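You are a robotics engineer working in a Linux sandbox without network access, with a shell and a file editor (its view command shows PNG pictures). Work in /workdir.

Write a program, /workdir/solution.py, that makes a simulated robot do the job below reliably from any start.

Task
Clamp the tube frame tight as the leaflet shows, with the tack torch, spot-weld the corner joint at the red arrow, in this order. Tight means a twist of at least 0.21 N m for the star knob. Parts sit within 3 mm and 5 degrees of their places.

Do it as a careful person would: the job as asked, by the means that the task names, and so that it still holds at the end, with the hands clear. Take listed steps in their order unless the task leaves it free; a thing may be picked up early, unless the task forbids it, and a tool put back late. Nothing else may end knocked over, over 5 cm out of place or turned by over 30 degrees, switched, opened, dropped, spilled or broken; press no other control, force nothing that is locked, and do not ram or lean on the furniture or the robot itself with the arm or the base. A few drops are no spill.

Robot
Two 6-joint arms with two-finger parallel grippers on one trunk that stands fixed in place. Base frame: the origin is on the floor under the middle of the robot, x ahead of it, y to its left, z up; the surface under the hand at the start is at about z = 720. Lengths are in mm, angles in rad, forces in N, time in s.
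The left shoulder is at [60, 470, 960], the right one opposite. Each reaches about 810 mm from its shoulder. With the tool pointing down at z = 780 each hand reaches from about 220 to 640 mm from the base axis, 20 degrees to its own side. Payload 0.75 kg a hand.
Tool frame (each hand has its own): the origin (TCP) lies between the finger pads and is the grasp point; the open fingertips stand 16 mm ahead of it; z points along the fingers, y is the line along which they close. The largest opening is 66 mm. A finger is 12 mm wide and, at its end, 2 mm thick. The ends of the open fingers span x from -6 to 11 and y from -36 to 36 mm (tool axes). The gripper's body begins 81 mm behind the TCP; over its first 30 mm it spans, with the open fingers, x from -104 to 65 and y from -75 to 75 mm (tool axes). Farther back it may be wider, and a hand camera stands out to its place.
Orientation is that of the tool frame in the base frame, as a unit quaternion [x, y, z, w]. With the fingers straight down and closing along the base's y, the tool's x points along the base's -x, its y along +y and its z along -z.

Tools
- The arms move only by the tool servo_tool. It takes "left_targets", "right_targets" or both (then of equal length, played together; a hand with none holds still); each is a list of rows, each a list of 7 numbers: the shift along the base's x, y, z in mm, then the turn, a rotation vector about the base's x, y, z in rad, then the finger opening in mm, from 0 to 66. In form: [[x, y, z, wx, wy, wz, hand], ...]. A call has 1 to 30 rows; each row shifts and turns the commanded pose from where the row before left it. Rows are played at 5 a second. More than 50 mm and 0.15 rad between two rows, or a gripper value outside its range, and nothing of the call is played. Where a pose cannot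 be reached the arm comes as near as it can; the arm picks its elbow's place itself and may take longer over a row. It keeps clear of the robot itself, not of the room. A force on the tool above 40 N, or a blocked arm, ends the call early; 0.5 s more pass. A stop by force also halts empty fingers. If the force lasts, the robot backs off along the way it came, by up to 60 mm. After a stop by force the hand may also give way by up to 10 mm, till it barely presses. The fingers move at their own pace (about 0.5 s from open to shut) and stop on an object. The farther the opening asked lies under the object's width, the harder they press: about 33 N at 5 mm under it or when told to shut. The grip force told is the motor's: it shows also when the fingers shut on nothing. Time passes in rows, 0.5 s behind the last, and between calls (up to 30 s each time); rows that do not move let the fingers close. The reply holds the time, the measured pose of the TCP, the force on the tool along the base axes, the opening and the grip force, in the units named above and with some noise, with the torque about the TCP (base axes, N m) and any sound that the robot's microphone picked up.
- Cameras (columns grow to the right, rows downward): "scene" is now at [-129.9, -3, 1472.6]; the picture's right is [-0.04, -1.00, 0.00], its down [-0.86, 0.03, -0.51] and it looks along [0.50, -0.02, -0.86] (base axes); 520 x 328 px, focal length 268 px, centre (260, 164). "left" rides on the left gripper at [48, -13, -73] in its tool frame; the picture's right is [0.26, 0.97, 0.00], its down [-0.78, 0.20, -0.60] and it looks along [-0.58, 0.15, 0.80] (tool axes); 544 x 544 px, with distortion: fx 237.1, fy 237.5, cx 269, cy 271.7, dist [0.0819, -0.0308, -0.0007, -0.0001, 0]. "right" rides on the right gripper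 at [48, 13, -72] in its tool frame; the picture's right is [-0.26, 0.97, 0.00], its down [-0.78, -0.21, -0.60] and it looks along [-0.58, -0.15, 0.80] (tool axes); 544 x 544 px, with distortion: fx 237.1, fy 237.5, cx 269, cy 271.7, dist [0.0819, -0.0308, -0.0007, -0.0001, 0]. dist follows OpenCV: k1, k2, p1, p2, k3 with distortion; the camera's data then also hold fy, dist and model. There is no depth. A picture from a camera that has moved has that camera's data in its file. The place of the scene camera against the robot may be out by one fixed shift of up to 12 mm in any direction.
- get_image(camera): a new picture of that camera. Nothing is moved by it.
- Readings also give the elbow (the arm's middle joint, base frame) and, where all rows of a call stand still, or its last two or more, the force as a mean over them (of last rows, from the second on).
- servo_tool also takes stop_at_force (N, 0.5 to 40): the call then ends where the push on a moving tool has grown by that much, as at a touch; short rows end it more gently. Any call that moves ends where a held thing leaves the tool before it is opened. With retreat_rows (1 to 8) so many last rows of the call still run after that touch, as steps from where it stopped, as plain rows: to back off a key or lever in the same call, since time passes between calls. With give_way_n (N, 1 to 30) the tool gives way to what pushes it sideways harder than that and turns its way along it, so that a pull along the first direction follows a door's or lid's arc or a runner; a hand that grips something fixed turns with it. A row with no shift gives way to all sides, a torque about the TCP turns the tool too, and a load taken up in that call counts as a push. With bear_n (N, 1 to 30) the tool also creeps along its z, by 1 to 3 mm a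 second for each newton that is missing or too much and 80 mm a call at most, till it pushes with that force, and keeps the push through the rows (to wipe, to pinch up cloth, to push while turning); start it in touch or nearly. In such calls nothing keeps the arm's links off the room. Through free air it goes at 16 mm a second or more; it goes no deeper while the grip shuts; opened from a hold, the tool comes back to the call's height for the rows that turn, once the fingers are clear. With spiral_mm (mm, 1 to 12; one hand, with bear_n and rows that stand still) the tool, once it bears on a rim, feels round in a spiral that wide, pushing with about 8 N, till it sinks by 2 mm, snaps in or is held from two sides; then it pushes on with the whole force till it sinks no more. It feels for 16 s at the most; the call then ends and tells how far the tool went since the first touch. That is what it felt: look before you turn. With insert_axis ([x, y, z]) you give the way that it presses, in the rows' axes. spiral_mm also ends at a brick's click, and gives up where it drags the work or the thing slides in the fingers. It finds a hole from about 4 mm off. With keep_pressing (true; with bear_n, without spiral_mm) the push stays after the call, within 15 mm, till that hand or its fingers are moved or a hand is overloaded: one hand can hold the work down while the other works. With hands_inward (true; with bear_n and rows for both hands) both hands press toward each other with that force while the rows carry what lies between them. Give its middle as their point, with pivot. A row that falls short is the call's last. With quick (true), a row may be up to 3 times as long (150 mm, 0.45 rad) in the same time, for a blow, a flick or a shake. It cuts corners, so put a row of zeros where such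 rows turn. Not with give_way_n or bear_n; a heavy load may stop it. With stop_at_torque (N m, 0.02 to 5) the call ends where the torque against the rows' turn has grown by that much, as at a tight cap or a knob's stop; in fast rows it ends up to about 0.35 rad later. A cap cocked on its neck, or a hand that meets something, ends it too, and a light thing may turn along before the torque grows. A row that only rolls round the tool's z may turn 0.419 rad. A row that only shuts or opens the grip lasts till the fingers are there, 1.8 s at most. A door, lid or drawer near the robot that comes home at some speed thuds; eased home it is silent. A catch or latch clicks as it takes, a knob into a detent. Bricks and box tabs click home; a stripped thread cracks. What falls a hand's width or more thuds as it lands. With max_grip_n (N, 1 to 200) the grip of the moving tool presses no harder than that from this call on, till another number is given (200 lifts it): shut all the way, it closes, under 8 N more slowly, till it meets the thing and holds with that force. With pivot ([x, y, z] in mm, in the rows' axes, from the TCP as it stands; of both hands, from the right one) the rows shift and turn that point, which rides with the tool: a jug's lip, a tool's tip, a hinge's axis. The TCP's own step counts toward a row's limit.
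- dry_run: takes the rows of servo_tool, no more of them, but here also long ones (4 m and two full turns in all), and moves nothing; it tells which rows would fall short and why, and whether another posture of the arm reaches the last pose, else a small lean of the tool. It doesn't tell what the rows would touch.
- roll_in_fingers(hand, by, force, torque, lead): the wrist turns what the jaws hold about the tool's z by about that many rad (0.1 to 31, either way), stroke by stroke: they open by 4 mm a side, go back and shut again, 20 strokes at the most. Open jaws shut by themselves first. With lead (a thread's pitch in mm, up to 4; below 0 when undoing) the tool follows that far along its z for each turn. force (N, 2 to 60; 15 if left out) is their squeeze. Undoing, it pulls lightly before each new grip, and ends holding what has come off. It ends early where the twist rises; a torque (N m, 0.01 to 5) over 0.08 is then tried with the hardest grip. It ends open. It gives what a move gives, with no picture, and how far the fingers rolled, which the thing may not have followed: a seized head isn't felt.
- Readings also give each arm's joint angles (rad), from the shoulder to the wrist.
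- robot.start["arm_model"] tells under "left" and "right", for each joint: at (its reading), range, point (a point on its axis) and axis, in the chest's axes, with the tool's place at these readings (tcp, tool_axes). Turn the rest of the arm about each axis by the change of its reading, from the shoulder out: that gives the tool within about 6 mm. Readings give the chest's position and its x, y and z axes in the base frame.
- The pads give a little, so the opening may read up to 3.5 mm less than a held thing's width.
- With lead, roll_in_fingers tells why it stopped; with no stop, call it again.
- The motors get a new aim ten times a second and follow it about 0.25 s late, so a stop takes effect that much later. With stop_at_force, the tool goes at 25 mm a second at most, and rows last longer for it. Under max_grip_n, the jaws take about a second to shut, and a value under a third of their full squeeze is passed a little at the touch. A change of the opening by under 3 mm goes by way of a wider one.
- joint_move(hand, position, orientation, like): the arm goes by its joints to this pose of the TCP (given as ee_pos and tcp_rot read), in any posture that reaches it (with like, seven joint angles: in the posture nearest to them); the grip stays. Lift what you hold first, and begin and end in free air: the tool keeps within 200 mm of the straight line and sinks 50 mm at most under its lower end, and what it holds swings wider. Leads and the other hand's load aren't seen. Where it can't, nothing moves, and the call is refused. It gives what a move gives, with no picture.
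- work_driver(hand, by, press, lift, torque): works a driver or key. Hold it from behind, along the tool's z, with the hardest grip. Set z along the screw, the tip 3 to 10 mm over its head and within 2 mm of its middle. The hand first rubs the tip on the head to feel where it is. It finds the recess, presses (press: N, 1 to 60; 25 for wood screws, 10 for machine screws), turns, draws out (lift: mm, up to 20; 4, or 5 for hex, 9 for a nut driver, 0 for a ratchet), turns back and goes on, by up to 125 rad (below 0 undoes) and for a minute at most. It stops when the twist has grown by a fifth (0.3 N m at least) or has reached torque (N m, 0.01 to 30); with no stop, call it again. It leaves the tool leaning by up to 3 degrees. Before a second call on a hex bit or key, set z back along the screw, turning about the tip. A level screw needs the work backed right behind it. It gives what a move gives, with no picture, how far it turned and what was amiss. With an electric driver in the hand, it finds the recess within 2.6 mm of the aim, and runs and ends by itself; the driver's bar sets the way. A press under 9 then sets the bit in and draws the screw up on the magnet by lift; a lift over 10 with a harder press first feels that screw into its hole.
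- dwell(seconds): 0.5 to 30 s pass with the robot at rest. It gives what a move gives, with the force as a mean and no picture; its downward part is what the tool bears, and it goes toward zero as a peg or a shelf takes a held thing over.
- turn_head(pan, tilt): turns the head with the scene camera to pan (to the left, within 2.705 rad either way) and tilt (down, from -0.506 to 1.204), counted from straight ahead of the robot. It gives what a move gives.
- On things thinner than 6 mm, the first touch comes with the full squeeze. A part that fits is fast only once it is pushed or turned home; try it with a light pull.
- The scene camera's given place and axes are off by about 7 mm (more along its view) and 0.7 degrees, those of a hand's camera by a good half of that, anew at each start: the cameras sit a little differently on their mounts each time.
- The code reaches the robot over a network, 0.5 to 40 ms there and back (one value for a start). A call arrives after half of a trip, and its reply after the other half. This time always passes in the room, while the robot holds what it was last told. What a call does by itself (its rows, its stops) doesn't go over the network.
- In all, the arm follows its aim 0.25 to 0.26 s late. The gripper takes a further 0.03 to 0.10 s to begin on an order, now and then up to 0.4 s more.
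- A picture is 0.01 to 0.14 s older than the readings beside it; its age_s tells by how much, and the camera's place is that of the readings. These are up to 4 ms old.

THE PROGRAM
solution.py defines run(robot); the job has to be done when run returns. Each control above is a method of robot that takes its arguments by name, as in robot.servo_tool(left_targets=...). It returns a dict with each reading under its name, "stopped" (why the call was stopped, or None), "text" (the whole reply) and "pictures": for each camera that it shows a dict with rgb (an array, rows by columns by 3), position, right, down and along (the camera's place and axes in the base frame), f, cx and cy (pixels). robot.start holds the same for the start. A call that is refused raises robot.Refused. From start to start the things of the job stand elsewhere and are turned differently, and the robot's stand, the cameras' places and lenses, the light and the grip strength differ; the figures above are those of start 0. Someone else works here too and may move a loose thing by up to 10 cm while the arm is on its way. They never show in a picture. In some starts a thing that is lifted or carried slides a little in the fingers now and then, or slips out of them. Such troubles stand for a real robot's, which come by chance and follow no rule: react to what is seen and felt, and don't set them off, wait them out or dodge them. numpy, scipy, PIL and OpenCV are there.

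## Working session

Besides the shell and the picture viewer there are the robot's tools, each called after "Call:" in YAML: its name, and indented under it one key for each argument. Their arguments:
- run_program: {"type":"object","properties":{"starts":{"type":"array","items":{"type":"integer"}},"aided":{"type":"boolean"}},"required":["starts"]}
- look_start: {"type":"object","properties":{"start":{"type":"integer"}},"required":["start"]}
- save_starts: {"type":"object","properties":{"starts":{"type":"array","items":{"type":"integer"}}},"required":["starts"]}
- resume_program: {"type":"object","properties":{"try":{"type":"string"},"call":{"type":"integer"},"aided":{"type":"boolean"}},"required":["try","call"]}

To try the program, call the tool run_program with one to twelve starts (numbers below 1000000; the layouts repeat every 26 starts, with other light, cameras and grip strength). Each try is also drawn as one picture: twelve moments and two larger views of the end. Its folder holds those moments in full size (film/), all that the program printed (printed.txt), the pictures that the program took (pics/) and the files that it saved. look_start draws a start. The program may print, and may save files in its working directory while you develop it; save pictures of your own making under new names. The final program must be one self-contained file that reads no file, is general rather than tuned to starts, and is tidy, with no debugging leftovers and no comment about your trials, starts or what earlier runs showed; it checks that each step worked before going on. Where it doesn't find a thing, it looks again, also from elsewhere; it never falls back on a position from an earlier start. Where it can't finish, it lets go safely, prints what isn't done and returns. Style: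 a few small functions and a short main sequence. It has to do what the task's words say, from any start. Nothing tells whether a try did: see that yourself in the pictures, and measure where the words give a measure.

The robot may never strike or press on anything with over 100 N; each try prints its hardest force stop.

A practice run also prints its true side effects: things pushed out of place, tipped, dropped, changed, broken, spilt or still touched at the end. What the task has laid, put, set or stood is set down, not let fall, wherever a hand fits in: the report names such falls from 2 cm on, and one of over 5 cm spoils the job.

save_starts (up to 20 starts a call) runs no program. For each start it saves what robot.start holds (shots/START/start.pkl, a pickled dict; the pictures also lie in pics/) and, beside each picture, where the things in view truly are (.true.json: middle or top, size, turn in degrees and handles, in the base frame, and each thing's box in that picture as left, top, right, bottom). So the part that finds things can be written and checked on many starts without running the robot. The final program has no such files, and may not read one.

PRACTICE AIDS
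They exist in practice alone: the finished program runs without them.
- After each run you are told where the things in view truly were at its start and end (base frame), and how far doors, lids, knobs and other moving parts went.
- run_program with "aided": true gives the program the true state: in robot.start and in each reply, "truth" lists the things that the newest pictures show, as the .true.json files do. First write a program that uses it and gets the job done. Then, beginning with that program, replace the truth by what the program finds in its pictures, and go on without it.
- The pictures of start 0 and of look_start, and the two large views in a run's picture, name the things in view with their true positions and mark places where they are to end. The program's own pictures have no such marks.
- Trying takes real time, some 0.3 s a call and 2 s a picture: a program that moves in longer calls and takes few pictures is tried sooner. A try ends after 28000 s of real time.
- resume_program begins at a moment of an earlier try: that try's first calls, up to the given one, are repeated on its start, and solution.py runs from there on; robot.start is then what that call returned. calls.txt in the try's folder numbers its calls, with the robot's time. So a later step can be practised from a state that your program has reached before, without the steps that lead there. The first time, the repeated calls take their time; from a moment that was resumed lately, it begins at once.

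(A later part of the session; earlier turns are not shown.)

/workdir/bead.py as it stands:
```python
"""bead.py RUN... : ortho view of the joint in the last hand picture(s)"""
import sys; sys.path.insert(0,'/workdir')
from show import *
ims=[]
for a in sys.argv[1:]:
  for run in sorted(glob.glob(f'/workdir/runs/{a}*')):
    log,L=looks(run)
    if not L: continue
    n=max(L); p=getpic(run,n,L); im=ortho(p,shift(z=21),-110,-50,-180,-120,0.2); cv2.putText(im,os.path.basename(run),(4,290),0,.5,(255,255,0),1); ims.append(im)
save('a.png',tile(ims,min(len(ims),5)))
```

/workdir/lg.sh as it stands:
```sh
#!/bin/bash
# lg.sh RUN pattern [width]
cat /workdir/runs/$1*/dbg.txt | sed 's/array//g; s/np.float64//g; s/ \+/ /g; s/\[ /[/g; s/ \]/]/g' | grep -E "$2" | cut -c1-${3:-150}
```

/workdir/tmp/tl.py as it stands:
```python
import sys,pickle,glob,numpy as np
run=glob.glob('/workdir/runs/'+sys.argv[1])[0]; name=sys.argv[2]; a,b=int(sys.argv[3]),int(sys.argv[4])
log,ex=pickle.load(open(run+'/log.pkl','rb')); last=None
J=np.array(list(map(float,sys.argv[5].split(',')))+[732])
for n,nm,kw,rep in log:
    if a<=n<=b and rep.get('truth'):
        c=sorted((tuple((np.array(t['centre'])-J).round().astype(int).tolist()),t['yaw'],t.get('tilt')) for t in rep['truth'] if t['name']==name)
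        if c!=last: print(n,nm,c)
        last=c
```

Call:
run_program:
  starts: [121,122,123,124,125,126,127,128,129,137,139,145]
  aided: true

```text
start 121: the program ran to its end; ended at 1790 s after 1021 calls; force stops 0; side effects: none; picture: runs/059_start121/film.png
truly, at the start (base frame, mm): long tube middle [517.0, 115.0, 730.0], turned -8.0 degrees; long tube middle [520.0, 181.0, 730.0], turned 0.0 degrees; cross tube middle [445.0, 225.0, 730.0], turned 0.0 degrees; cross tube middle [666.0, 231.0, 730.0], turned -7.0 degrees; cross tube middle [459.0, 274.0, 730.0], turned 0.0 degrees; cross tube middle [635.0, 275.0, 730.0], turned 0.0 degrees; short tube middle [419.0, -358.0, 730.0], turned -29.0 degrees; short tube middle [422.0, -438.0, 730.0], turned -176.0 degrees; short tube middle [533.0, -330.0, 730.0], turned -10.0 degrees; short tube middle [543.0, -387.0, 730.0], turned -9.0 degrees; short tube middle [695.0, -352.0, 730.0], turned -71.0 degrees; short tube middle [641.0, -458.0, 730.0], turned 73.0 degrees; clamp bar middle [616.0, 379.0, 725.0], turned 165.0 degrees; star knob middle [492.0, -624.0, 730.0], turned -93.0 degrees; tack torch middle [548.0, -530.0, 800.0], turned -180.0 degrees; frame jig middle [515.0, -110.0, 746.0], turned -90.0 degrees
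truly, at the end (base frame, mm): long tube middle [425.0, -110.0, 742.0], turned -90.0 degrees; long tube middle [605.0, -110.0, 742.0], turned -90.0 degrees; cross tube middle [516.0, -260.0, 742.0], turned -180.0 degrees; cross tube middle [515.0, -160.0, 742.0], turned -180.0 degrees; cross tube middle [514.0, 41.0, 742.0], turned 0.0 degrees; cross tube middle [516.0, -59.0, 742.0], turned -180.0 degrees; short tube middle [480.0, -9.0, 742.0], turned -90.0 degrees; short tube middle [480.0, -211.0, 742.0], turned -90.0 degrees; short tube middle [550.0, -9.0, 742.0], turned 90.0 degrees; short tube middle [550.0, -211.0, 742.0], turned -90.0 degrees; short tube middle [550.0, -110.0, 742.0], turned 90.0 degrees; short tube middle [480.0, -110.0, 742.0], turned -90.0 degrees; clamp bar middle [514.0, -110.0, 757.0], turned 90.0 degrees; star knob middle [515.0, -210.0, 772.0], turned -63.0 degrees; star knob middle [515.0, -10.0, 772.0], turned -99.0 degrees; tack torch middle [548.0, -531.0, 800.0], turned -180.0 degrees
The knob is tight at 0.31 N m.
The knob is tight at 0.40 N m.
real 1922 s

start 122: the program ran to its end; ended at 1761 s after 969 calls; force stops 1, the hardest at 40 N; side effects: none; picture: runs/059_start122/film.png
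truly, at the start (base frame, mm): long tube middle [546.0, 155.0, 730.0], turned 3.0 degrees; long tube middle [519.0, 227.0, 730.0], turned -3.0 degrees; cross tube middle [435.0, 273.0, 730.0], turned 1.0 degrees; cross tube middle [616.0, 274.0, 730.0], turned -1.0 degrees; cross tube middle [369.0, 416.0, 730.0], turned -93.0 degrees; cross tube middle [598.0, 317.0, 730.0], turned 2.0 degrees; short tube middle [392.0, -276.0, 730.0], turned -4.0 degrees; short tube middle [420.0, -434.0, 730.0], turned 70.0 degrees; short tube middle [501.0, -271.0, 730.0], turned -18.0 degrees; short tube middle [524.0, -350.0, 730.0], turned -103.0 degrees; short tube middle [674.0, -275.0, 730.0], turned 32.0 degrees; short tube middle [643.0, -386.0, 730.0], turned -115.0 degrees; clamp bar middle [563.0, 406.0, 725.0], turned -14.0 degrees; star knob middle [348.0, -79.0, 730.0], turned -100.0 degrees; star knob middle [529.0, -552.0, 730.0], turned 90.0 degrees; tack torch middle [548.0, -480.0, 800.0], turned -180.0 degrees
truly, at the end (base frame, mm): long tube middle [425.0, -60.0, 742.0], turned -90.0 degrees; long tube middle [605.0, -60.0, 742.0], turned 90.0 degrees; cross tube middle [515.0, -210.0, 742.0], turned -180.0 degrees; cross tube middle [515.0, 91.0, 742.0], turned 0.0 degrees; cross tube middle [516.0, -9.0, 742.0], turned -180.0 degrees; cross tube middle [515.0, -110.0, 742.0], turned -180.0 degrees; short tube middle [480.0, 41.0, 742.0], turned -90.0 degrees; short tube middle [480.0, -60.0, 742.0], turned -89.0 degrees; short tube middle [550.0, 41.0, 742.0], turned 90.0 degrees; short tube middle [480.0, -160.0, 742.0], turned 90.0 degrees; short tube middle [550.0, -160.0, 742.0], turned 90.0 degrees; short tube middle [550.0, -59.0, 742.0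], turned -90.0 degrees; clamp bar middle [515.0, -60.0, 757.0], turned -90.0 degrees; star knob middle [515.0, 40.0, 772.0], turned -94.0 degrees; star knob middle [515.0, -160.0, 772.0], turned 48.0 degrees; tack torch middle [548.0, -479.0, 800.0], turned 180.0 degrees
Looking again: the cross tube slipped out.
Looking again: the cross tube is not where it was.
Looking again: the cross tube slipped out.
The knob is tight at 0.36 N m.
The knob is tight at 0.41 N m.
real 1876 s

start 123: the program ran to its end; ended at 443 s after 220 calls; force stops 0; side effects: none; picture: runs/059_start123/film.png
truly, at the start (base frame, mm): long tube middle [455.0, 157.0, 730.0], turned 0.0 degrees; long tube middle [459.0, 211.0, 730.0], turned 6.0 degrees; cross tube middle [393.0, 282.0, 730.0], turned 3.0 degrees; cross tube middle [586.0, 285.0, 730.0], turned 1.0 degrees; cross tube middle [392.0, 327.0, 730.0], turned -5.0 degrees; cross tube middle [603.0, 334.0, 730.0], turned -7.0 degrees; short tube middle [363.0, -301.0, 730.0], turned 9.0 degrees; short tube middle [430.0, -397.0, 730.0], turned 19.0 degrees; short tube middle [478.0, -269.0, 730.0], turned 6.0 degrees; short tube middle [468.0, -320.0, 730.0], turned -5.0 degrees; short tube middle [695.0, -179.0, 730.0], turned 44.0 degrees; short tube middle [623.0, -357.0, 730.0], turned -19.0 degrees; clamp bar middle [470.0, 418.0, 725.0], turned -11.0 degrees; star knob middle [325.0, -510.0, 730.0], turned 110.0 degrees; star knob middle [517.0, -425.0, 730.0], turned 34.0 degrees; tack torch middle [497.0, -480.0, 800.0], turned 180.0 degrees
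truly, at the end (base frame, mm): long tube middle [375.0, -60.0, 745.0], turned 90.0 degrees; long tube middle [459.0, 211.0, 730.0], turned 6.0 degrees; cross tube middle [393.0, 282.0, 730.0], turned 3.0 degrees; cross tube middle [586.0, 285.0, 730.0], turned 1.0 degrees; cross tube middle [392.0, 327.0, 730.0], turned -5.0 degrees; cross tube middle [603.0, 334.0, 730.0], turned -7.0 degrees; short tube middle [363.0, -301.0, 730.0], turned 9.0 degrees; short tube middle [430.0, -397.0, 730.0], turned 19.0 degrees; short tube middle [478.0, -269.0, 730.0], turned 6.0 degrees; short tube middle [468.0, -320.0, 730.0], turned -5.0 degrees; short tube middle [695.0, -179.0, 730.0], turned 44.0 degrees; short tube middle [623.0, -357.0, 730.0], turned -19.0 degrees; clamp bar middle [470.0, 418.0, 725.0], turned -11.0 degrees; star knob middle [325.0, -510.0, 730.0], turned 110.0 degrees; star knob middle [517.0, -425.0, 730.0], turned 34.0 degrees; tack torch middle [497.0, -480.0, 800.0], turned 180.0 degrees
Looking again: the long tube is not in its seat.
Looking again: the long tube is not where it was.
Looking again: the long tube is not where it was.
Looking again: the long tube is not where it was.
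Looking again: the long tube is not where it was.
Looking again: the long tube is not where it was.
Looking again: the long tube is not where it was.
Looking again: the long tube is not where it was.
Looking again: the long tube is not where it was.
Looking again: the long tube is not where it was.
Stopped, as too many troubles. Not done: lay tubes, lay bar, tighten knobs, tack joint
real 612 s

start 124: the program ran to its end; ended at 1960 s after 1122 calls; force stops 0; side effects: none; picture: runs/059_start124/film.png
truly, at the start (base frame, mm): long tube middle [474.0, 130.0, 730.0], turned -3.0 degrees; long tube middle [503.0, 184.0, 730.0], turned 2.0 degrees; cross tube middle [395.0, 225.0, 730.0], turned 0.0 degrees; cross tube middle [584.0, 234.0, 730.0], turned 2.0 degrees; cross tube middle [399.0, 280.0, 730.0], turned -4.0 degrees; cross tube middle [574.0, 280.0, 730.0], turned -3.0 degrees; short tube middle [286.0, -354.0, 730.0], turned -93.0 degrees; short tube middle [372.0, -342.0, 730.0], turned -126.0 degrees; short tube middle [468.0, -323.0, 730.0], turned 0.0 degrees; short tube middle [558.0, -413.0, 730.0], turned 6.0 degrees; short tube middle [613.0, -244.0, 730.0], turned 91.0 degrees; short tube middle [594.0, -357.0, 730.0], turned -174.0 degrees; clamp bar middle [498.0, 342.0, 725.0], turned 5.0 degrees; star knob middle [348.0, -537.0, 730.0], turned -159.0 degrees; star knob middle [409.0, -434.0, 730.0], turned -39.0 degrees; tack torch middle [497.0, -530.0, 800.0], turned 180.0 degrees
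truly, at the end (base frame, mm): long tube middle [375.0, -110.0, 742.0], turned -90.0 degrees; long tube middle [555.0, -110.0, 742.0], turned 90.0 degrees; cross tube middle [465.0, -260.0, 742.0], turned -180.0 degrees; cross tube middle [465.0, -160.0, 742.0], turned -180.0 degrees; cross tube middle [466.0, 40.0, 742.0], turned 0.0 degrees; cross tube middle [465.0, -60.0, 742.0], turned -180.0 degrees; short tube middle [430.0, -109.0, 742.0], turned -90.0 degrees; short tube middle [430.0, -211.0, 742.0], turned 90.0 degrees; short tube middle [430.0, -10.0, 742.0], turned -90.0 degrees; short tube middle [500.0, -111.0, 742.0], turned 90.0 degrees; short tube middle [500.0, -10.0, 742.0], turned 90.0 degrees; short tube middle [500.0, -211.0, 742.0], turned -90.0 degrees; clamp bar middle [465.0, -110.0, 757.0], turned -90.0 degrees; star knob middle [465.0, -210.0, 772.0], turned 8.0 degrees; star knob middle [465.0, -10.0, 772.0], turned 14.0 degrees; tack torch middle [496.0, -531.0, 800.0], turned 180.0 degrees
Looking again: the cross tube slipped out.
Looking again: the cross tube slipped out.
Looking again: the clamp bar slipped out.
Looking again: the knob is not tight yet.
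Looking again: the knob is not tight yet.
Looking again: the knob is not tight yet.
Looking again: the knob is not tight yet.
Looking again: the knob is not tight yet.
Looking again: the knob is not tight yet.
The knob is tight at 0.41 N m.
The knob is tight at 0.41 N m.
real 2039 s

start 125: the program ran to its end; ended at 1422 s after 784 calls; force stops 1, the hardest at 40 N; side effects: none; picture: runs/059_start125/film.png
truly, at the start (base frame, mm): long tube middle [415.0, 232.0, 730.0], turned -2.0 degrees; long tube middle [435.0, 275.0, 730.0], turned 0.0 degrees; cross tube middle [353.0, 322.0, 730.0], turned -8.0 degrees; cross tube middle [535.0, 325.0, 730.0], turned 0.0 degrees; cross tube middle [341.0, 370.0, 730.0], turned 1.0 degrees; cross tube middle [538.0, 417.0, 730.0], turned 9.0 degrees; short tube middle [285.0, -246.0, 730.0], turned -16.0 degrees; short tube middle [283.0, -388.0, 730.0], turned -24.0 degrees; short tube middle [412.0, -255.0, 730.0], turned 1.0 degrees; short tube middle [355.0, -313.0, 730.0], turned 31.0 degrees; short tube middle [653.0, -166.0, 730.0], turned 7.0 degrees; short tube middle [620.0, -218.0, 730.0], turned 14.0 degrees; clamp bar middle [425.0, 490.0, 725.0], turned -7.0 degrees; star knob middle [568.0, -283.0, 730.0], turned -42.0 degrees; tack torch middle [448.0, -430.0, 800.0], turned -180.0 degrees; frame jig middle [415.0, -10.0, 746.0], turned -90.0 degrees
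truly, at the end (base frame, mm): long tube middle [325.0, -10.0, 742.0], turned -90.0 degrees; long tube middle [505.0, -10.0, 742.0], turned 90.0 degrees; cross tube middle [416.0, -160.0, 742.0], turned -180.0 degrees; cross tube middle [415.0, 141.0, 742.0], turned 0.0 degrees; cross tube middle [414.0, -60.0, 742.0], turned -180.0 degrees; cross tube middle [414.0, 41.0, 742.0], turned 0.0 degrees; short tube middle [380.0, -111.0, 742.0], turned 90.0 degrees; short tube middle [380.0, -9.0, 742.0], turned 90.0 degrees; short tube middle [380.0, 91.0, 742.0], turned -90.0 degrees; short tube middle [450.0, -9.0, 742.0], turned -90.0 degrees; short tube middle [450.0, 91.0, 742.0], turned 90.0 degrees; short tube middle [450.0, -111.0, 742.0], turned 90.0 degrees; clamp bar middle [415.0, -9.0, 757.0], turned 90.0 degrees; star knob middle [415.0, 90.0, 772.0], turned -33.0 degrees; star knob middle [415.0, -110.0, 772.0], turned 14.0 degrees; tack torch middle [451.0, -430.0, 800.0], turned 180.0 degrees
Looking again: the cross tube is not where it was.
The knob is tight at 0.44 N m.
The knob is tight at 0.36 N m.
real 1590 s

start 126: the program ran to its end; ended at 1563 s after 859 calls; force stops 1, the hardest at 40 N; side effects: none; picture: runs/059_start126/film.png
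truly, at the start (base frame, mm): long tube middle [429.0, 224.0, 730.0], turned -1.0 degrees; long tube middle [463.0, 273.0, 730.0], turned 2.0 degrees; cross tube middle [330.0, 366.0, 730.0], turned -1.0 degrees; cross tube middle [582.0, 337.0, 730.0], turned 0.0 degrees; cross tube middle [421.0, 515.0, 730.0], turned -32.0 degrees; cross tube middle [542.0, 381.0, 730.0], turned 3.0 degrees; short tube middle [325.0, -232.0, 730.0], turned -155.0 degrees; short tube middle [337.0, -376.0, 730.0], turned 7.0 degrees; short tube middle [420.0, -245.0, 730.0], turned 0.0 degrees; short tube middle [333.0, -303.0, 730.0], turned -150.0 degrees; short tube middle [529.0, -219.0, 730.0], turned 172.0 degrees; short tube middle [434.0, -318.0, 730.0], turned 147.0 degrees; clamp bar middle [435.0, 425.0, 725.0], turned 0.0 degrees; star knob middle [251.0, -151.0, 730.0], turned 98.0 degrees; star knob middle [401.0, -488.0, 730.0], turned -147.0 degrees; tack torch middle [447.0, -430.0, 800.0], turned 180.0 degrees
truly, at the end (base frame, mm): long tube middle [325.0, -10.0, 742.0], turned -90.0 degrees; long tube middle [505.0, -10.0, 742.0], turned 90.0 degrees; cross tube middle [416.0, 140.0, 742.0], turned 0.0 degrees; cross tube middle [416.0, -160.0, 742.0], turned 180.0 degrees; cross tube middle [416.0, 40.0, 742.0], turned 0.0 degrees; cross tube middle [416.0, -60.0, 742.0], turned 0.0 degrees; short tube middle [380.0, 90.0, 742.0], turned 90.0 degrees; short tube middle [380.0, -9.0, 742.0], turned 90.0 degrees; short tube middle [450.0, -111.0, 742.0], turned -90.0 degrees; short tube middle [380.0, -111.0, 742.0], turned -90.0 degrees; short tube middle [450.0, 90.0, 742.0], turned -90.0 degrees; short tube middle [450.0, -10.0, 742.0], turned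 -90.0 degrees; clamp bar middle [414.0, -9.0, 757.0], turned 90.0 degrees; star knob middle [415.0, 90.0, 772.0], turned -31.0 degrees; star knob middle [415.0, -110.0, 772.0], turned -14.0 degrees; tack torch middle [447.0, -430.0, 800.0], turned 179.0 degrees
Looking again: the cross tube is not where it was.
Looking again: the cross tube slipped out.
Looking again: the cross tube slipped out.
Looking again: the clamp bar slipped out.
The knob is tight at 0.40 N m.
The knob is tight at 0.29 N m.
real 1765 s

start 127: the program ran to its end; ended at 1493 s after 813 calls; force stops 0; side effects: none; picture: runs/059_start127/film.png
truly, at the start (base frame, mm): long tube middle [503.0, 257.0, 730.0], turned 3.0 degrees; long tube middle [483.0, 332.0, 730.0], turned -1.0 degrees; cross tube middle [385.0, 374.0, 730.0], turned 2.0 degrees; cross tube middle [585.0, 375.0, 730.0], turned 0.0 degrees; cross tube middle [396.0, 466.0, 730.0], turned 148.0 degrees; cross tube middle [588.0, 431.0, 730.0], turned -11.0 degrees; short tube middle [357.0, -199.0, 730.0], turned 9.0 degrees; short tube middle [391.0, -252.0, 730.0], turned 7.0 degrees; short tube middle [483.0, -190.0, 730.0], turned -11.0 degrees; short tube middle [515.0, -314.0, 730.0], turned -1.0 degrees; short tube middle [693.0, -149.0, 730.0], turned 31.0 degrees; short tube middle [488.0, -262.0, 730.0], turned 20.0 degrees; clamp bar middle [459.0, 555.0, 725.0], turned -1.0 degrees; star knob middle [431.0, -457.0, 730.0], turned -67.0 degrees; star knob middle [339.0, -377.0, 730.0], turned -37.0 degrees; tack torch middle [497.0, -380.0, 800.0], turned 180.0 degrees
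truly, at the end (base frame, mm): long tube middle [375.0, 40.0, 742.0], turned -90.0 degrees; long tube middle [555.0, 40.0, 742.0], turned 90.0 degrees; cross tube middle [465.0, -110.0, 742.0], turned -180.0 degrees; cross tube middle [466.0, 190.0, 742.0], turned 0.0 degrees; cross tube middle [466.0, 90.0, 742.0], turned -180.0 degrees; cross tube middle [464.0, -10.0, 742.0], turned 0.0 degrees; short tube middle [430.0, 141.0, 742.0], turned -90.0 degrees; short tube middle [430.0, -61.0, 742.0], turned -90.0 degrees; short tube middle [500.0, 141.0, 742.0], turned 90.0 degrees; short tube middle [430.0, 39.0, 742.0], turned 90.0 degrees; short tube middle [500.0, 40.0, 742.0], turned 90.0 degrees; short tube middle [500.0, -61.0, 742.0], turned -90.0 degrees; clamp bar middle [465.0, 40.0, 757.0], turned 90.0 degrees; star knob middle [465.0, -60.0, 772.0], turned -42.0 degrees; star knob middle [465.0, 140.0, 772.0], turned 118.0 degrees; tack torch middle [498.0, -379.0, 800.0], turned -180.0 degrees
The knob is tight at 0.36 N m.
The knob is tight at 0.37 N m.
real 1640 s

start 128: the program ran to its end; ended at 1666 s after 915 calls; force stops 0; side effects: none; picture: runs/059_start128/film.png
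truly, at the start (base frame, mm): long tube middle [465.0, 250.0, 730.0], turned -176.0 degrees; long tube middle [453.0, 320.0, 730.0], turned 1.0 degrees; cross tube middle [386.0, 374.0, 730.0], turned 11.0 degrees; cross tube middle [595.0, 380.0, 730.0], turned -7.0 degrees; cross tube middle [379.0, 429.0, 730.0], turned -1.0 degrees; cross tube middle [572.0, 435.0, 730.0], turned 1.0 degrees; short tube middle [345.0, -236.0, 730.0], turned -118.0 degrees; short tube middle [435.0, -233.0, 730.0], turned 0.0 degrees; short tube middle [464.0, -182.0, 730.0], turned 1.0 degrees; short tube middle [475.0, -305.0, 730.0], turned 72.0 degrees; short tube middle [644.0, -189.0, 730.0], turned 25.0 degrees; short tube middle [590.0, -288.0, 730.0], turned -4.0 degrees; clamp bar middle [526.0, 496.0, 725.0], turned -5.0 degrees; star knob middle [357.0, -424.0, 730.0], turned -3.0 degrees; star knob middle [382.0, -319.0, 730.0], turned -15.0 degrees; tack torch middle [497.0, -380.0, 800.0], turned 180.0 degrees
truly, at the end (base frame, mm): long tube middle [375.0, 40.0, 742.0], turned 90.0 degrees; long tube middle [555.0, 40.0, 742.0], turned 90.0 degrees; cross tube middle [466.0, -110.0, 742.0], turned -180.0 degrees; cross tube middle [466.0, 190.0, 742.0], turned 0.0 degrees; cross tube middle [466.0, -10.0, 742.0], turned 180.0 degrees; cross tube middle [466.0, 90.0, 742.0], turned 0.0 degrees; short tube middle [430.0, -61.0, 742.0], turned 90.0 degrees; short tube middle [430.0, 140.0, 742.0], turned -90.0 degrees; short tube middle [500.0, 140.0, 742.0], turned 90.0 degrees; short tube middle [430.0, 41.0, 742.0], turned -90.0 degrees; short tube middle [500.0, -61.0, 742.0], turned 90.0 degrees; short tube middle [500.0, 40.0, 742.0], turned 90.0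 degrees; clamp bar middle [465.0, 40.0, 757.0], turned 90.0 degrees; star knob middle [465.0, -60.0, 772.0], turned 35.0 degrees; star knob middle [465.0, 140.0, 772.0], turned -162.0 degrees; tack torch middle [498.0, -380.0, 800.0], turned -180.0 degrees
Looking again: the long tube is not in its seat.
Looking again: the fingers did not get down to the short tube.
Looking again: the short tube is not where it was.
The knob is tight at 0.40 N m.
The knob is tight at 0.40 N m.
real 1841 s

start 129: the program ran to its end; ended at 1582 s after 881 calls; force stops 1, the hardest at 40 N; side effects: none; picture: runs/059_start129/film.png
truly, at the start (base frame, mm): long tube middle [510.0, 158.0, 730.0], turned 1.0 degrees; long tube middle [505.0, 215.0, 730.0], turned 7.0 degrees; cross tube middle [377.0, 288.0, 730.0], turned -1.0 degrees; cross tube middle [604.0, 277.0, 730.0], turned -2.0 degrees; cross tube middle [404.0, 325.0, 730.0], turned -1.0 degrees; cross tube middle [668.0, 341.0, 730.0], turned 13.0 degrees; short tube middle [333.0, -284.0, 730.0], turned -156.0 degrees; short tube middle [369.0, -341.0, 730.0], turned -1.0 degrees; short tube middle [484.0, -291.0, 730.0], turned -178.0 degrees; short tube middle [486.0, -350.0, 730.0], turned 149.0 degrees; short tube middle [648.0, -282.0, 730.0], turned -3.0 degrees; short tube middle [564.0, -368.0, 730.0], turned 90.0 degrees; clamp bar middle [454.0, 415.0, 725.0], turned 7.0 degrees; star knob middle [340.0, -397.0, 730.0], turned -32.0 degrees; star knob middle [410.0, -529.0, 730.0], turned 83.0 degrees; tack torch middle [497.0, -480.0, 800.0], turned 180.0 degrees
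truly, at the end (base frame, mm): long tube middle [375.0, -60.0, 742.0], turned -90.0 degrees; long tube middle [555.0, -60.0, 742.0], turned -90.0 degrees; cross tube middle [465.0, -210.0, 742.0], turned -180.0 degrees; cross tube middle [465.0, 90.0, 742.0], turned 0.0 degrees; cross tube middle [465.0, -110.0, 742.0], turned -180.0 degrees; cross tube middle [466.0, -10.0, 742.0], turned 0.0 degrees; short tube middle [430.0, 41.0, 742.0], turned 90.0 degrees; short tube middle [430.0, -161.0, 742.0], turned 90.0 degrees; short tube middle [500.0, 40.0, 742.0], turned 90.0 degrees; short tube middle [500.0, -161.0, 742.0], turned 90.0 degrees; short tube middle [500.0, -61.0, 742.0], turned 90.0 degrees; short tube middle [430.0, -59.0, 742.0], turned 90.0 degrees; clamp bar middle [464.0, -59.0, 757.0], turned 90.0 degrees; star knob middle [465.0, 40.0, 772.0], turned 32.0 degrees; star knob middle [465.0, -160.0, 772.0], turned -168.0 degrees; tack torch middle [498.0, -480.0, 800.0], turned -180.0 degrees
Looking again: the cross tube slipped out.
Looking again: the cross tube had to be pushed clear.
The knob is tight at 0.35 N m.
The knob is tight at 0.28 N m.
real 1740 s

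start 137: the program ran to its end; ended at 381 s after 91 calls; force stops 0; side effects: none; picture: runs/059_start137/film.png
truly, at the start (base frame, mm): long tube middle [600.0, 210.0, 730.0], turned -173.0 degrees; long tube middle [548.0, 280.0, 730.0], turned 2.0 degrees; cross tube middle [421.0, 336.0, 730.0], turned -2.0 degrees; cross tube middle [621.0, 335.0, 730.0], turned 3.0 degrees; cross tube middle [427.0, 394.0, 730.0], turned -2.0 degrees; cross tube middle [650.0, 377.0, 730.0], turned -1.0 degrees; short tube middle [386.0, -216.0, 730.0], turned -4.0 degrees; short tube middle [427.0, -274.0, 730.0], turned -9.0 degrees; short tube middle [533.0, -259.0, 730.0], turned 175.0 degrees; short tube middle [490.0, -339.0, 730.0], turned 152.0 degrees; short tube middle [684.0, -232.0, 730.0], turned -28.0 degrees; short tube middle [639.0, -333.0, 730.0], turned -28.0 degrees; clamp bar middle [589.0, 503.0, 725.0], turned -157.0 degrees; star knob middle [454.0, -415.0, 730.0], turned -165.0 degrees; star knob middle [384.0, -366.0, 730.0], turned -161.0 degrees; tack torch middle [547.0, -430.0, 800.0], turned 180.0 degrees
truly, at the end (base frame, mm): long tube middle [425.0, -10.0, 742.0], turned 90.0 degrees; long tube middle [548.0, 280.0, 730.0], turned 2.0 degrees; cross tube middle [421.0, 336.0, 730.0], turned -2.0 degrees; cross tube middle [621.0, 335.0, 730.0], turned 3.0 degrees; cross tube middle [427.0, 394.0, 730.0], turned -2.0 degrees; cross tube middle [650.0, 377.0, 730.0], turned -1.0 degrees; short tube middle [386.0, -216.0, 730.0], turned -4.0 degrees; short tube middle [427.0, -274.0, 730.0], turned -9.0 degrees; short tube middle [533.0, -259.0, 730.0], turned 175.0 degrees; short tube middle [490.0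, -339.0, 730.0], turned 152.0 degrees; short tube middle [684.0, -232.0, 730.0], turned -28.0 degrees; short tube middle [639.0, -333.0, 730.0], turned -28.0 degrees; clamp bar middle [589.0, 503.0, 725.0], turned -157.0 degrees; star knob middle [454.0, -415.0, 730.0], turned -165.0 degrees; star knob middle [384.0, -366.0, 730.0], turned -161.0 degrees; tack torch middle [547.0, -430.0, 800.0], turned 180.0 degrees
Looking again: no long tube is within reach.
Looking again: no long tube is within reach.
Looking again: no long tube is within reach.
Looking again: no long tube is within reach.
Looking again: no long tube is within reach.
Looking again: no long tube is within reach.
Looking again: no long tube is within reach.
Looking again: no long tube is within reach.
Looking again: no long tube is within reach.
Looking again: no long tube is within reach.
Stopped, as too many troubles. Not done: lay tubes, lay bar, tighten knobs, tack joint
real 746 s

start 139: the program ran to its end; ended at 1621 s after 875 calls; force stops 2, the hardest at 40 N; side effects: none; picture: runs/059_start139/film.png
truly, at the start (base frame, mm): long tube middle [508.0, 164.0, 730.0], turned 1.0 degrees; long tube middle [533.0, 214.0, 730.0], turned -3.0 degrees; cross tube middle [429.0, 267.0, 730.0], turned 3.0 degrees; cross tube middle [658.0, 269.0, 730.0], turned 0.0 degrees; cross tube middle [446.0, 329.0, 730.0], turned -4.0 degrees; cross tube middle [634.0, 329.0, 730.0], turned 11.0 degrees; short tube middle [354.0, -167.0, 730.0], turned 86.0 degrees; short tube middle [410.0, -345.0, 730.0], turned 0.0 degrees; short tube middle [533.0, -293.0, 730.0], turned 0.0 degrees; short tube middle [442.0, -408.0, 730.0], turned 52.0 degrees; short tube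 middle [693.0, -269.0, 730.0], turned 22.0 degrees; short tube middle [621.0, -386.0, 730.0], turned 7.0 degrees; clamp bar middle [587.0, 415.0, 725.0], turned 9.0 degrees; star knob middle [521.0, -372.0, 730.0], turned -69.0 degrees; star knob middle [462.0, -492.0, 730.0], turned -112.0 degrees; tack torch middle [547.0, -480.0, 800.0], turned 180.0 degrees
truly, at the end (base frame, mm): long tube middle [425.0, -60.0, 742.0], turned -90.0 degrees; long tube middle [605.0, -60.0, 742.0], turned 90.0 degrees; cross tube middle [515.0, -210.0, 742.0], turned -180.0 degrees; cross tube middle [515.0, 90.0, 742.0], turned 0.0 degrees; cross tube middle [515.0, -110.0, 742.0], turned -180.0 degrees; cross tube middle [515.0, -10.0, 742.0], turned 0.0 degrees; short tube middle [550.0, 40.0, 742.0], turned 90.0 degrees; short tube middle [480.0, -161.0, 742.0], turned -90.0 degrees; short tube middle [480.0, 40.0, 742.0], turned 90.0 degrees; short tube middle [480.0, -61.0, 742.0], turned -90.0 degrees; short tube middle [550.0, -161.0, 742.0], turned 90.0 degrees; short tube middle [550.0, -60.0, 742.0], turned 90.0 degrees; clamp bar middle [515.0, -60.0, 757.0], turned -90.0 degrees; star knob middle [515.0, 40.0, 772.0], turned 60.0 degrees; star knob middle [515.0, -160.0, 772.0], turned -127.0 degrees; tack torch middle [547.0, -481.0, 800.0], turned 180.0 degrees
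The knob is tight at 0.39 N m.
The knob is tight at 0.36 N m.
real 1797 s

start 145: the program ran to its end; ended at 1746 s after 974 calls; force stops 2, the hardest at 40 N; side effects: none; picture: runs/059_start145/film.png
truly, at the start (base frame, mm): long tube middle [521.0, 156.0, 730.0], turned -4.0 degrees; long tube middle [540.0, 213.0, 730.0], turned 1.0 degrees; cross tube middle [448.0, 266.0, 730.0], turned -4.0 degrees; cross tube middle [632.0, 271.0, 730.0], turned 2.0 degrees; cross tube middle [450.0, 322.0, 730.0], turned 3.0 degrees; cross tube middle [636.0, 321.0, 730.0], turned 4.0 degrees; short tube middle [414.0, -343.0, 730.0], turned -120.0 degrees; short tube middle [358.0, -367.0, 730.0], turned 88.0 degrees; short tube middle [583.0, -260.0, 730.0], turned 0.0 degrees; short tube middle [393.0, -264.0, 730.0], turned -11.0 degrees; short tube middle [730.0, -281.0, 730.0], turned 13.0 degrees; short tube middle [597.0, -327.0, 730.0], turned 31.0 degrees; clamp bar middle [513.0, 425.0, 725.0], turned -15.0 degrees; star knob middle [499.0, -292.0, 730.0], turned 2.0 degrees; star knob middle [525.0, -558.0, 730.0], turned -43.0 degrees; tack torch middle [548.0, -480.0, 800.0], turned -180.0 degrees
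truly, at the end (base frame, mm): long tube middle [425.0, -60.0, 742.0], turned -90.0 degrees; long tube middle [605.0, -59.0, 742.0], turned -90.0 degrees; cross tube middle [515.0, -210.0, 742.0], turned -180.0 degrees; cross tube middle [515.0, 91.0, 742.0], turned 0.0 degrees; cross tube middle [516.0, -110.0, 742.0], turned 0.0 degrees; cross tube middle [516.0, -9.0, 742.0], turned 0.0 degrees; short tube middle [480.0, -161.0, 742.0], turned 90.0 degrees; short tube middle [480.0, -60.0, 742.0], turned -90.0 degrees; short tube middle [480.0, 40.0, 742.0], turned 90.0 degrees; short tube middle [550.0, 40.0, 742.0], turned 90.0 degrees; short tube middle [550.0, -59.0, 742.0], turned 90.0 degrees; short tube middle [550.0, -161.0, 742.0], turned 90.0 degrees; clamp bar middle [515.0, -59.0, 757.0], turned -90.0 degrees; star knob middle [515.0, 40.0, 772.0], turned 119.0 degrees; star knob middle [515.0, -160.0, 772.0], turned -147.0 degrees; tack torch middle [548.0, -480.0, 800.0], turned 180.0 degrees
Looking again: the clamp bar is not in its seat.
Looking again: the clamp bar is not in its seat.
The knob is tight at 0.35 N m.
The knob is tight at 0.45 N m.
real 1906 s
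```

```bash
cd /workdir; ./lg.sh 059_start123 '.' 190 | awk '/LEG/{f=1} f' | head -48; python3 tmp/tl.py 059_start123 'long tube' 75 130 465,-60; ./lg.sh 059_start137 '.' 200 | awk '/LEG/{f=1} f' | head -28
```

```text
[56 115s] LEG long tube [-90. 0.] from [-11. 217. -2.] left s 0.0 lean -10.0 cost [2.72 0.43 2.2] True
[59 124s] refind long tube [1. 0.97 0.97 0.94 0.94] (290, 290, 8, 8) [-0.01 0.17 -0. 0. -0. -0.07] T-err [-0.64 -0.12 -0.] yaw 0.4 tilt 0/0.0
[59 124s] take ((0.4), ([0., 0., 28.]), None)
[61 126s] refind long tube [1. 0.97 0.97 0.94 0.94] (158, 158, 8, 8) [-0.82 -0.56 -0. -0. -0. 0.07] T-err [-1.45 -0.68 -0.] yaw 0.5 tilt 0/0.0
[67 132s] gripped 19.1 [0.08 -0.15 1.24] 33.3
[69 134s] watch 0 0.92 (112, 103, 8, 8) [-0.7 0.1 -0.28 -0. -0.56 -0.1] T-err [-2.03 0.05 -0.12] yaw 0.4 tilt 1/1.0
[71 139s] watch 0 0.84 (112, 101, 0, 0) [0.01 -0. -0.55 -0. -0.39 -0.02] T-err [-0.52 -2.15 -0.5] yaw 0.1 tilt 0/0.8
[73 141s] watch 0 0.84 (112, 110, 0, 0) [0.01 0. -0.43 -0. -0.42 -0.04] T-err [-0.16 -1.94 -0.81] yaw -0.0 tilt 1/0.8
[73 141s] steer [5.01 2.21 -7.32 4.96 2.1 -1.59]
[74 142s] steer [-0.62 1.15 -1.78 -0.62 1.61 -0.76]
[75 146s] wiggle [-2.62 0.37 4.57 -2.64 -0.21 1.52]
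[76 147s] press [-2.76 0.56 5.29 -2.77 -0.6 3.16]
[77 148s] press [-2.66 0.31 4.6 -2.67 -0.31 2.44]
[78 148s] press [-2.75 0.74 5.49 -2.77 -0.24 2.02]
[79 148s] watch 0 0.98 (112, 110, 8, 8) [-0.02 0. -0.47 -0. -0.13 -0.04] T-err [-0.45 -2.79 -0.4] yaw -0.1 tilt 1/0.7
[79 148s] in? [-1.91 0.82 5.6 -1.93 0.01 1.59]
[82 152s] watch 0 0.84 (110, 103, 0, 0) [0. 0. -0.63 -0. -0.13 -0.04] T-err [-0.16 -2.39 -0.18] yaw 0.3 tilt 0/0.1
[84 154s] watch 0 0.84 (111, 108, 0, 0) [0. 0. -0.42 -0. -0.06 -0.04] T-err [-0.19 -2.76 -0.34] yaw 0.0 tilt 2/1.6
[84 154s] steer [2.91 -0.86 -1.53 2.91 -0.67 -0.56]
[85 155s] steer [1.1 0.34 -2.46 1.1 0.73 -2.16]
[86 159s] wiggle [-2.52 -0.84 4.31 -2.52 -0.06 2.31]
[87 160s] press [-2.42 -0.08 5.6 -2.42 -0.22 4.95]
[88 161s] press [-2.52 -0.28 5.9 -2.52 -0.42 5.24]
[89 162s] press [-2.27 -1.56 6.04 -2.27 -1.14 5.86]
[90 162s] watch 0 0.84 (115, 97, 0, 0) [-0.01 0. -0.46 -0. 0.4 -0.03] T-err [-0.04 -2.54 -0.17] yaw 0.1 tilt 0/0.5
[90 162s] in? [-1.61 -1.16 6.99 -1.62 -0.87 4.67]
[93 165s] watch 0 0.84 (115, 102, 0, 0) [-0.01 0. -0.6 -0. 0.34 -0.03] T-err [0.03 -2.61 -0.8] yaw 0.5 tilt 1/0.4
[95 167s] watch 0 0.81 (113, 92, 0, 0) [-0.01 0. -0.43 -0. 0.36 -0.03] T-err [-0.18 -2.03 -0.33] yaw -0.1 tilt 2/1.8
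[95 167s] steer [1.58 -0.62 -0.07 1.58 -1.02 -0.08]
[96 171s] wiggle [-2.57 0.27 5.13 -2.59 -0.54 1.75]
[97 172s] press [-2.61 0.05 5.16 -2.62 0.02 2.67]
[98 172s] press [-2.51 0.71 5.36 -2.53 -0.22 2.87]
[99 173s] press [-2.21 0.81 6.76 -2.23 -0.12 4.27]
[100 173s] watch 0 0.84 (109, 98, 0, 0) [-0.02 0. -0.48 -0. 1.35 -0.03] T-err [0.25 -2.51 -0.55] yaw -0.1 tilt 2/1.4
[100 173s] in? [-1.7 1.07 9.22 -1.79 0.31 1.68]
[103 177s] watch 0 0.84 (108, 95, 0, 0) [-0.03 0. -0.52 -0. 1.51 -0.03] T-err [-0.54 -1.89 -0.85] yaw -0.1 tilt 0/0.2
[105 178s] watch 0 0.84 (108, 96, 0, 0) [-0.02 0. -0.45 -0. 1.51 -0.04] T-err [-0.24 -1.84 0.23] yaw 0.3 tilt 2/1.4
[105 178s] steer [2.89 0.43 -2.56 2.87 2.12 -0.39]
[106 180s] steer [-0.47 0.63 -1.45 -0.47 0.71 -0.98]
[107 184s] wiggle [-2.3 0.31 4.77 -2.31 -0.67 2.53]
[108 185s] press [-2.29 -0.02 4.86 -2.3 -0.55 2.64]
[109 186s] press [-2.2 0.41 5.27 -2.21 -0.57 3.03]
[110 187s] press [-2.19 0.5 5.17 -2.2 -0.4 2.93]
[111 187s] watch 0 0.84 (110, 97, 0, 0) [-0.05 0. -0.53 -0. 2.43 -0.04] T-err [-0.57 -2.51 -0.35] yaw -0.1 tilt 1/1.2
[111 187s] in? [-1.68 0.82 6.85 -1.75 0.27 0.45]
[119 196s] check 0.84 (497, 424, 0, 0) [0.1 3.51 0.77 0.09 5.18 3.82] T-err [-4.35 -0. -0.71] yaw 0.3 tilt 27/0.5
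[119 196s] AGAIN the long tube is not in its seat
[121 202s] survey [('tac', 62, -421, 90, -1), ('cla', 6, 478, -7, 169), ('lon', -94, 0, 12, 90), ('lon', -6, 271, -2, 6), ('cro', -72, 342, -2, 3), ('cro', -73, 388, -2, 175), ('cro', 121, 3
75 servo_tool [((-90, 1, 13), 90.0, 1), ((-6, 271, -2), 6.0, 0)]
76 servo_tool [((-90, 0, 15), 90.0, 1), ((-6, 271, -2), 6.0, 0)]
77 servo_tool [((-90, 1, 14), 90.0, 1), ((-6, 271, -2), 6.0, 0)]
80 servo_tool [((-91, 2, 29), 90.0, 1), ((-6, 271, -2), 6.0, 0)]
81 servo_tool [((-91, 20, 38), 90.0, 0), ((-6, 271, -2), 6.0, 0)]
83 servo_tool [((-89, -1, 30), 90.0, 2), ((-6, 271, -2), 6.0, 0)]
85 servo_tool [((-91, -3, 29), 90.0, 2), ((-6, 271, -2), 6.0, 0)]
86 servo_tool [((-90, 0, 14), 90.0, 1), ((-6, 271, -2), 6.0, 0)]
87 servo_tool [((-90, 0, 16), 90.0, 0), ((-6, 271, -2), 6.0, 0)]
89 servo_tool [((-89, 1, 16), 90.0, 0), ((-6, 271, -2), 6.0, 0)]
91 servo_tool [((-89, 1, 34), 90.0, 1), ((-6, 271, -2), 6.0, 0)]
92 servo_tool [((-91, 20, 39), 90.0, 1), ((-6, 271, -2), 6.0, 0)]
94 servo_tool [((-89, -4, 31), 90.0, 2), ((-6, 271, -2), 6.0, 0)]
96 servo_tool [((-90, 1, 14), 90.0, 1), ((-6, 271, -2), 6.0, 0)]
97 servo_tool [((-91, 1, 14), 90.0, 1), ((-6, 271, -2), 6.0, 0)]
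98 servo_tool [((-91, 1, 15), 90.0, 1), ((-6, 271, -2), 6.0, 0)]
99 servo_tool [((-91, 1, 16), 90.0, 2), ((-6, 271, -2), 6.0, 0)]
101 servo_tool [((-92, 3, 28), 90.0, 0), ((-6, 271, -2), 6.0, 0)]
102 servo_tool [((-89, 20, 38), 90.0, 0), ((-6, 271, -2), 6.0, 0)]
104 servo_tool [((-91, -4, 29), 90.0, 2), ((-6, 271, -2), 6.0, 0)]
106 servo_tool [((-91, -6, 30), 90.0, 2), ((-6, 271, -2), 6.0, 0)]
107 servo_tool [((-90, 1, 14), 90.0, 1), ((-6, 271, -2), 6.0, 0)]
112 servo_tool [((-89, 2, 30), 90.0, 0), ((-6, 271, -2), 6.0, 0)]
113 servo_tool [((-89, 2, 30), 90.0, 1), ((-6, 271, -2), 6.0, 0)]
114 servo_tool [((-90, 0, 13), 90.0, 27), ((-6, 271, -2), 6.0, 0)]
[52 109s] LEG long tube [-90. 0.] from [85. 221. -2.] left s 0.0 lean -10.0 cost [2.19 0.54 1.56] True
[56 122s] refind long tube [1. 0.97 0.97 0.94 0.94] (297, 297, 8, 8) [0.23 -0.9 -0. -0. 0. -0.34] T-err [0.58 0.28 -0.] yaw 0.1 tilt 0/0.0
[56 122s] take ((0.6), ([0., 0., 28.]), None)
[58 125s] refind long tube [1. 0.97 0.97 0.94 0.94] (162, 162, 8, 8) [0.07 -0.1 0. 0. -0. 0.09] T-err [0.67 0.2 -0.] yaw 0.2 tilt 0/0.0
[61 128s] gripped 19.2 [-0.13 1.05 0.42] 33.1
[63 130s] watch 0 0.99 (126, 125, 8, 8) [0.04 0.02 0.02 0. -0.01 0.02] T-err [0.77 0.02 0.03] yaw 0.0 tilt 0/0.4
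[66 142s] watch 0 0.84 (127, 123, 0, 0) [0. 0.01 0.05 -0. -0.18 -0.03] T-err [0.38 -1.28 -0.3] yaw 0.3 tilt 0/0.4
[68 144s] watch 0 0.93 (127, 118, 8, 8) [-0.29 0.01 -0.2 -0. -0.13 -0.01] T-err [-0.41 -1.3 -0.36] yaw -0.1 tilt 2/1.9
[68 144s] steer [1.39 1.84 -2.86 1.39 1.05 -3.37]
[69 146s] steer [2.11 0.06 -2.22 2.11 0.27 -1.85]
[70 149s] wiggle [-0.86 -0.36 1.23 -0.87 0.69 0.71]
[71 150s] press [-0.76 0.19 1.63 -0.76 0.27 2.45]
[72 151s] press [-0.76 -0.37 2.13 -0.76 0.76 1.61]
[73 152s] press [-0.69 0.32 2.66 -0.7 0.61 1.69]
[74 152s] watch 0 0.98 (127, 124, 8, 8) [-0.01 0.01 0.04 -0. -0.14 -0.03] T-err [-0.4 -0.76 -0.7] yaw -0.0 tilt 0/0.4
[74 152s] in? [-0.78 0.34 2.49 -0.78 0.32 2.11]
[81 159s] check 0.84 (440, 422, 0, 0) [-0.02 0.51 0.82 -0.03 -0.1 0.04] T-err [-0.21 -0. 0.43] yaw -0.1 tilt 0/0.1
[81 159s] CHECKPOINT 81 t 158.9
[81 159s] AGAIN no long tube is within reach
[83 192s] survey [('tac', 61, -420, 90, -1), ('cla', 76, 515, -7, 24), ('lon', 34, 291, -2, 2), ('cro', -94, 347, -2, 179), ('cro', -86, 405, -2, 179), ('cro', 138, 389, -2, 179), ('cro', 108, 347, -2
[83 192s] AGAIN no long tube is within reach
[84 192s] survey [('tac', 61, -420, 90, -1), ('cla', 76, 515, -7, 24), ('lon', 34, 291, -2, 2), ('cro', -94, 347, -2, 179), ('cro', -86, 405, -2, 179), ('cro', 138, 389, -2, 179), ('cro', 108, 347, -2
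[84 192s] AGAIN no long tube is within reach
[85 192s] survey [('tac', 61, -420, 90, -1), ('cla', 76, 515, -7, 24), ('lon', 34, 291, -2, 2), ('cro', -94, 347, -2, 179), ('cro', -86, 405, -2, 179), ('cro', 138, 389, -2, 179), ('cro', 108, 347, -2
[85 192s] AGAIN no long tube is within reach
[86 192s] survey [('tac', 61, -420, 90, -1), ('cla', 76, 515, -7, 24), ('lon', 34, 291, -2, 2), ('cro', -94, 347, -2, 179), ('cro', -86, 405, -2, 179), ('cro', 138, 389, -2, 179), ('cro', 108, 347, -2
[86 192s] AGAIN no long tube is within reach
[87 192s] survey [('tac', 61, -420, 90, -1), ('cla', 76, 515, -7, 24), ('lon', 34, 291, -2, 2), ('cro', -94, 347, -2, 179), ('cro', -86, 405, -2, 179), ('cro', 138, 389, -2, 179), ('cro', 108, 347, -2
```

```bash
cd /workdir && python3 bead.py 059
```

```text
(no output)
```

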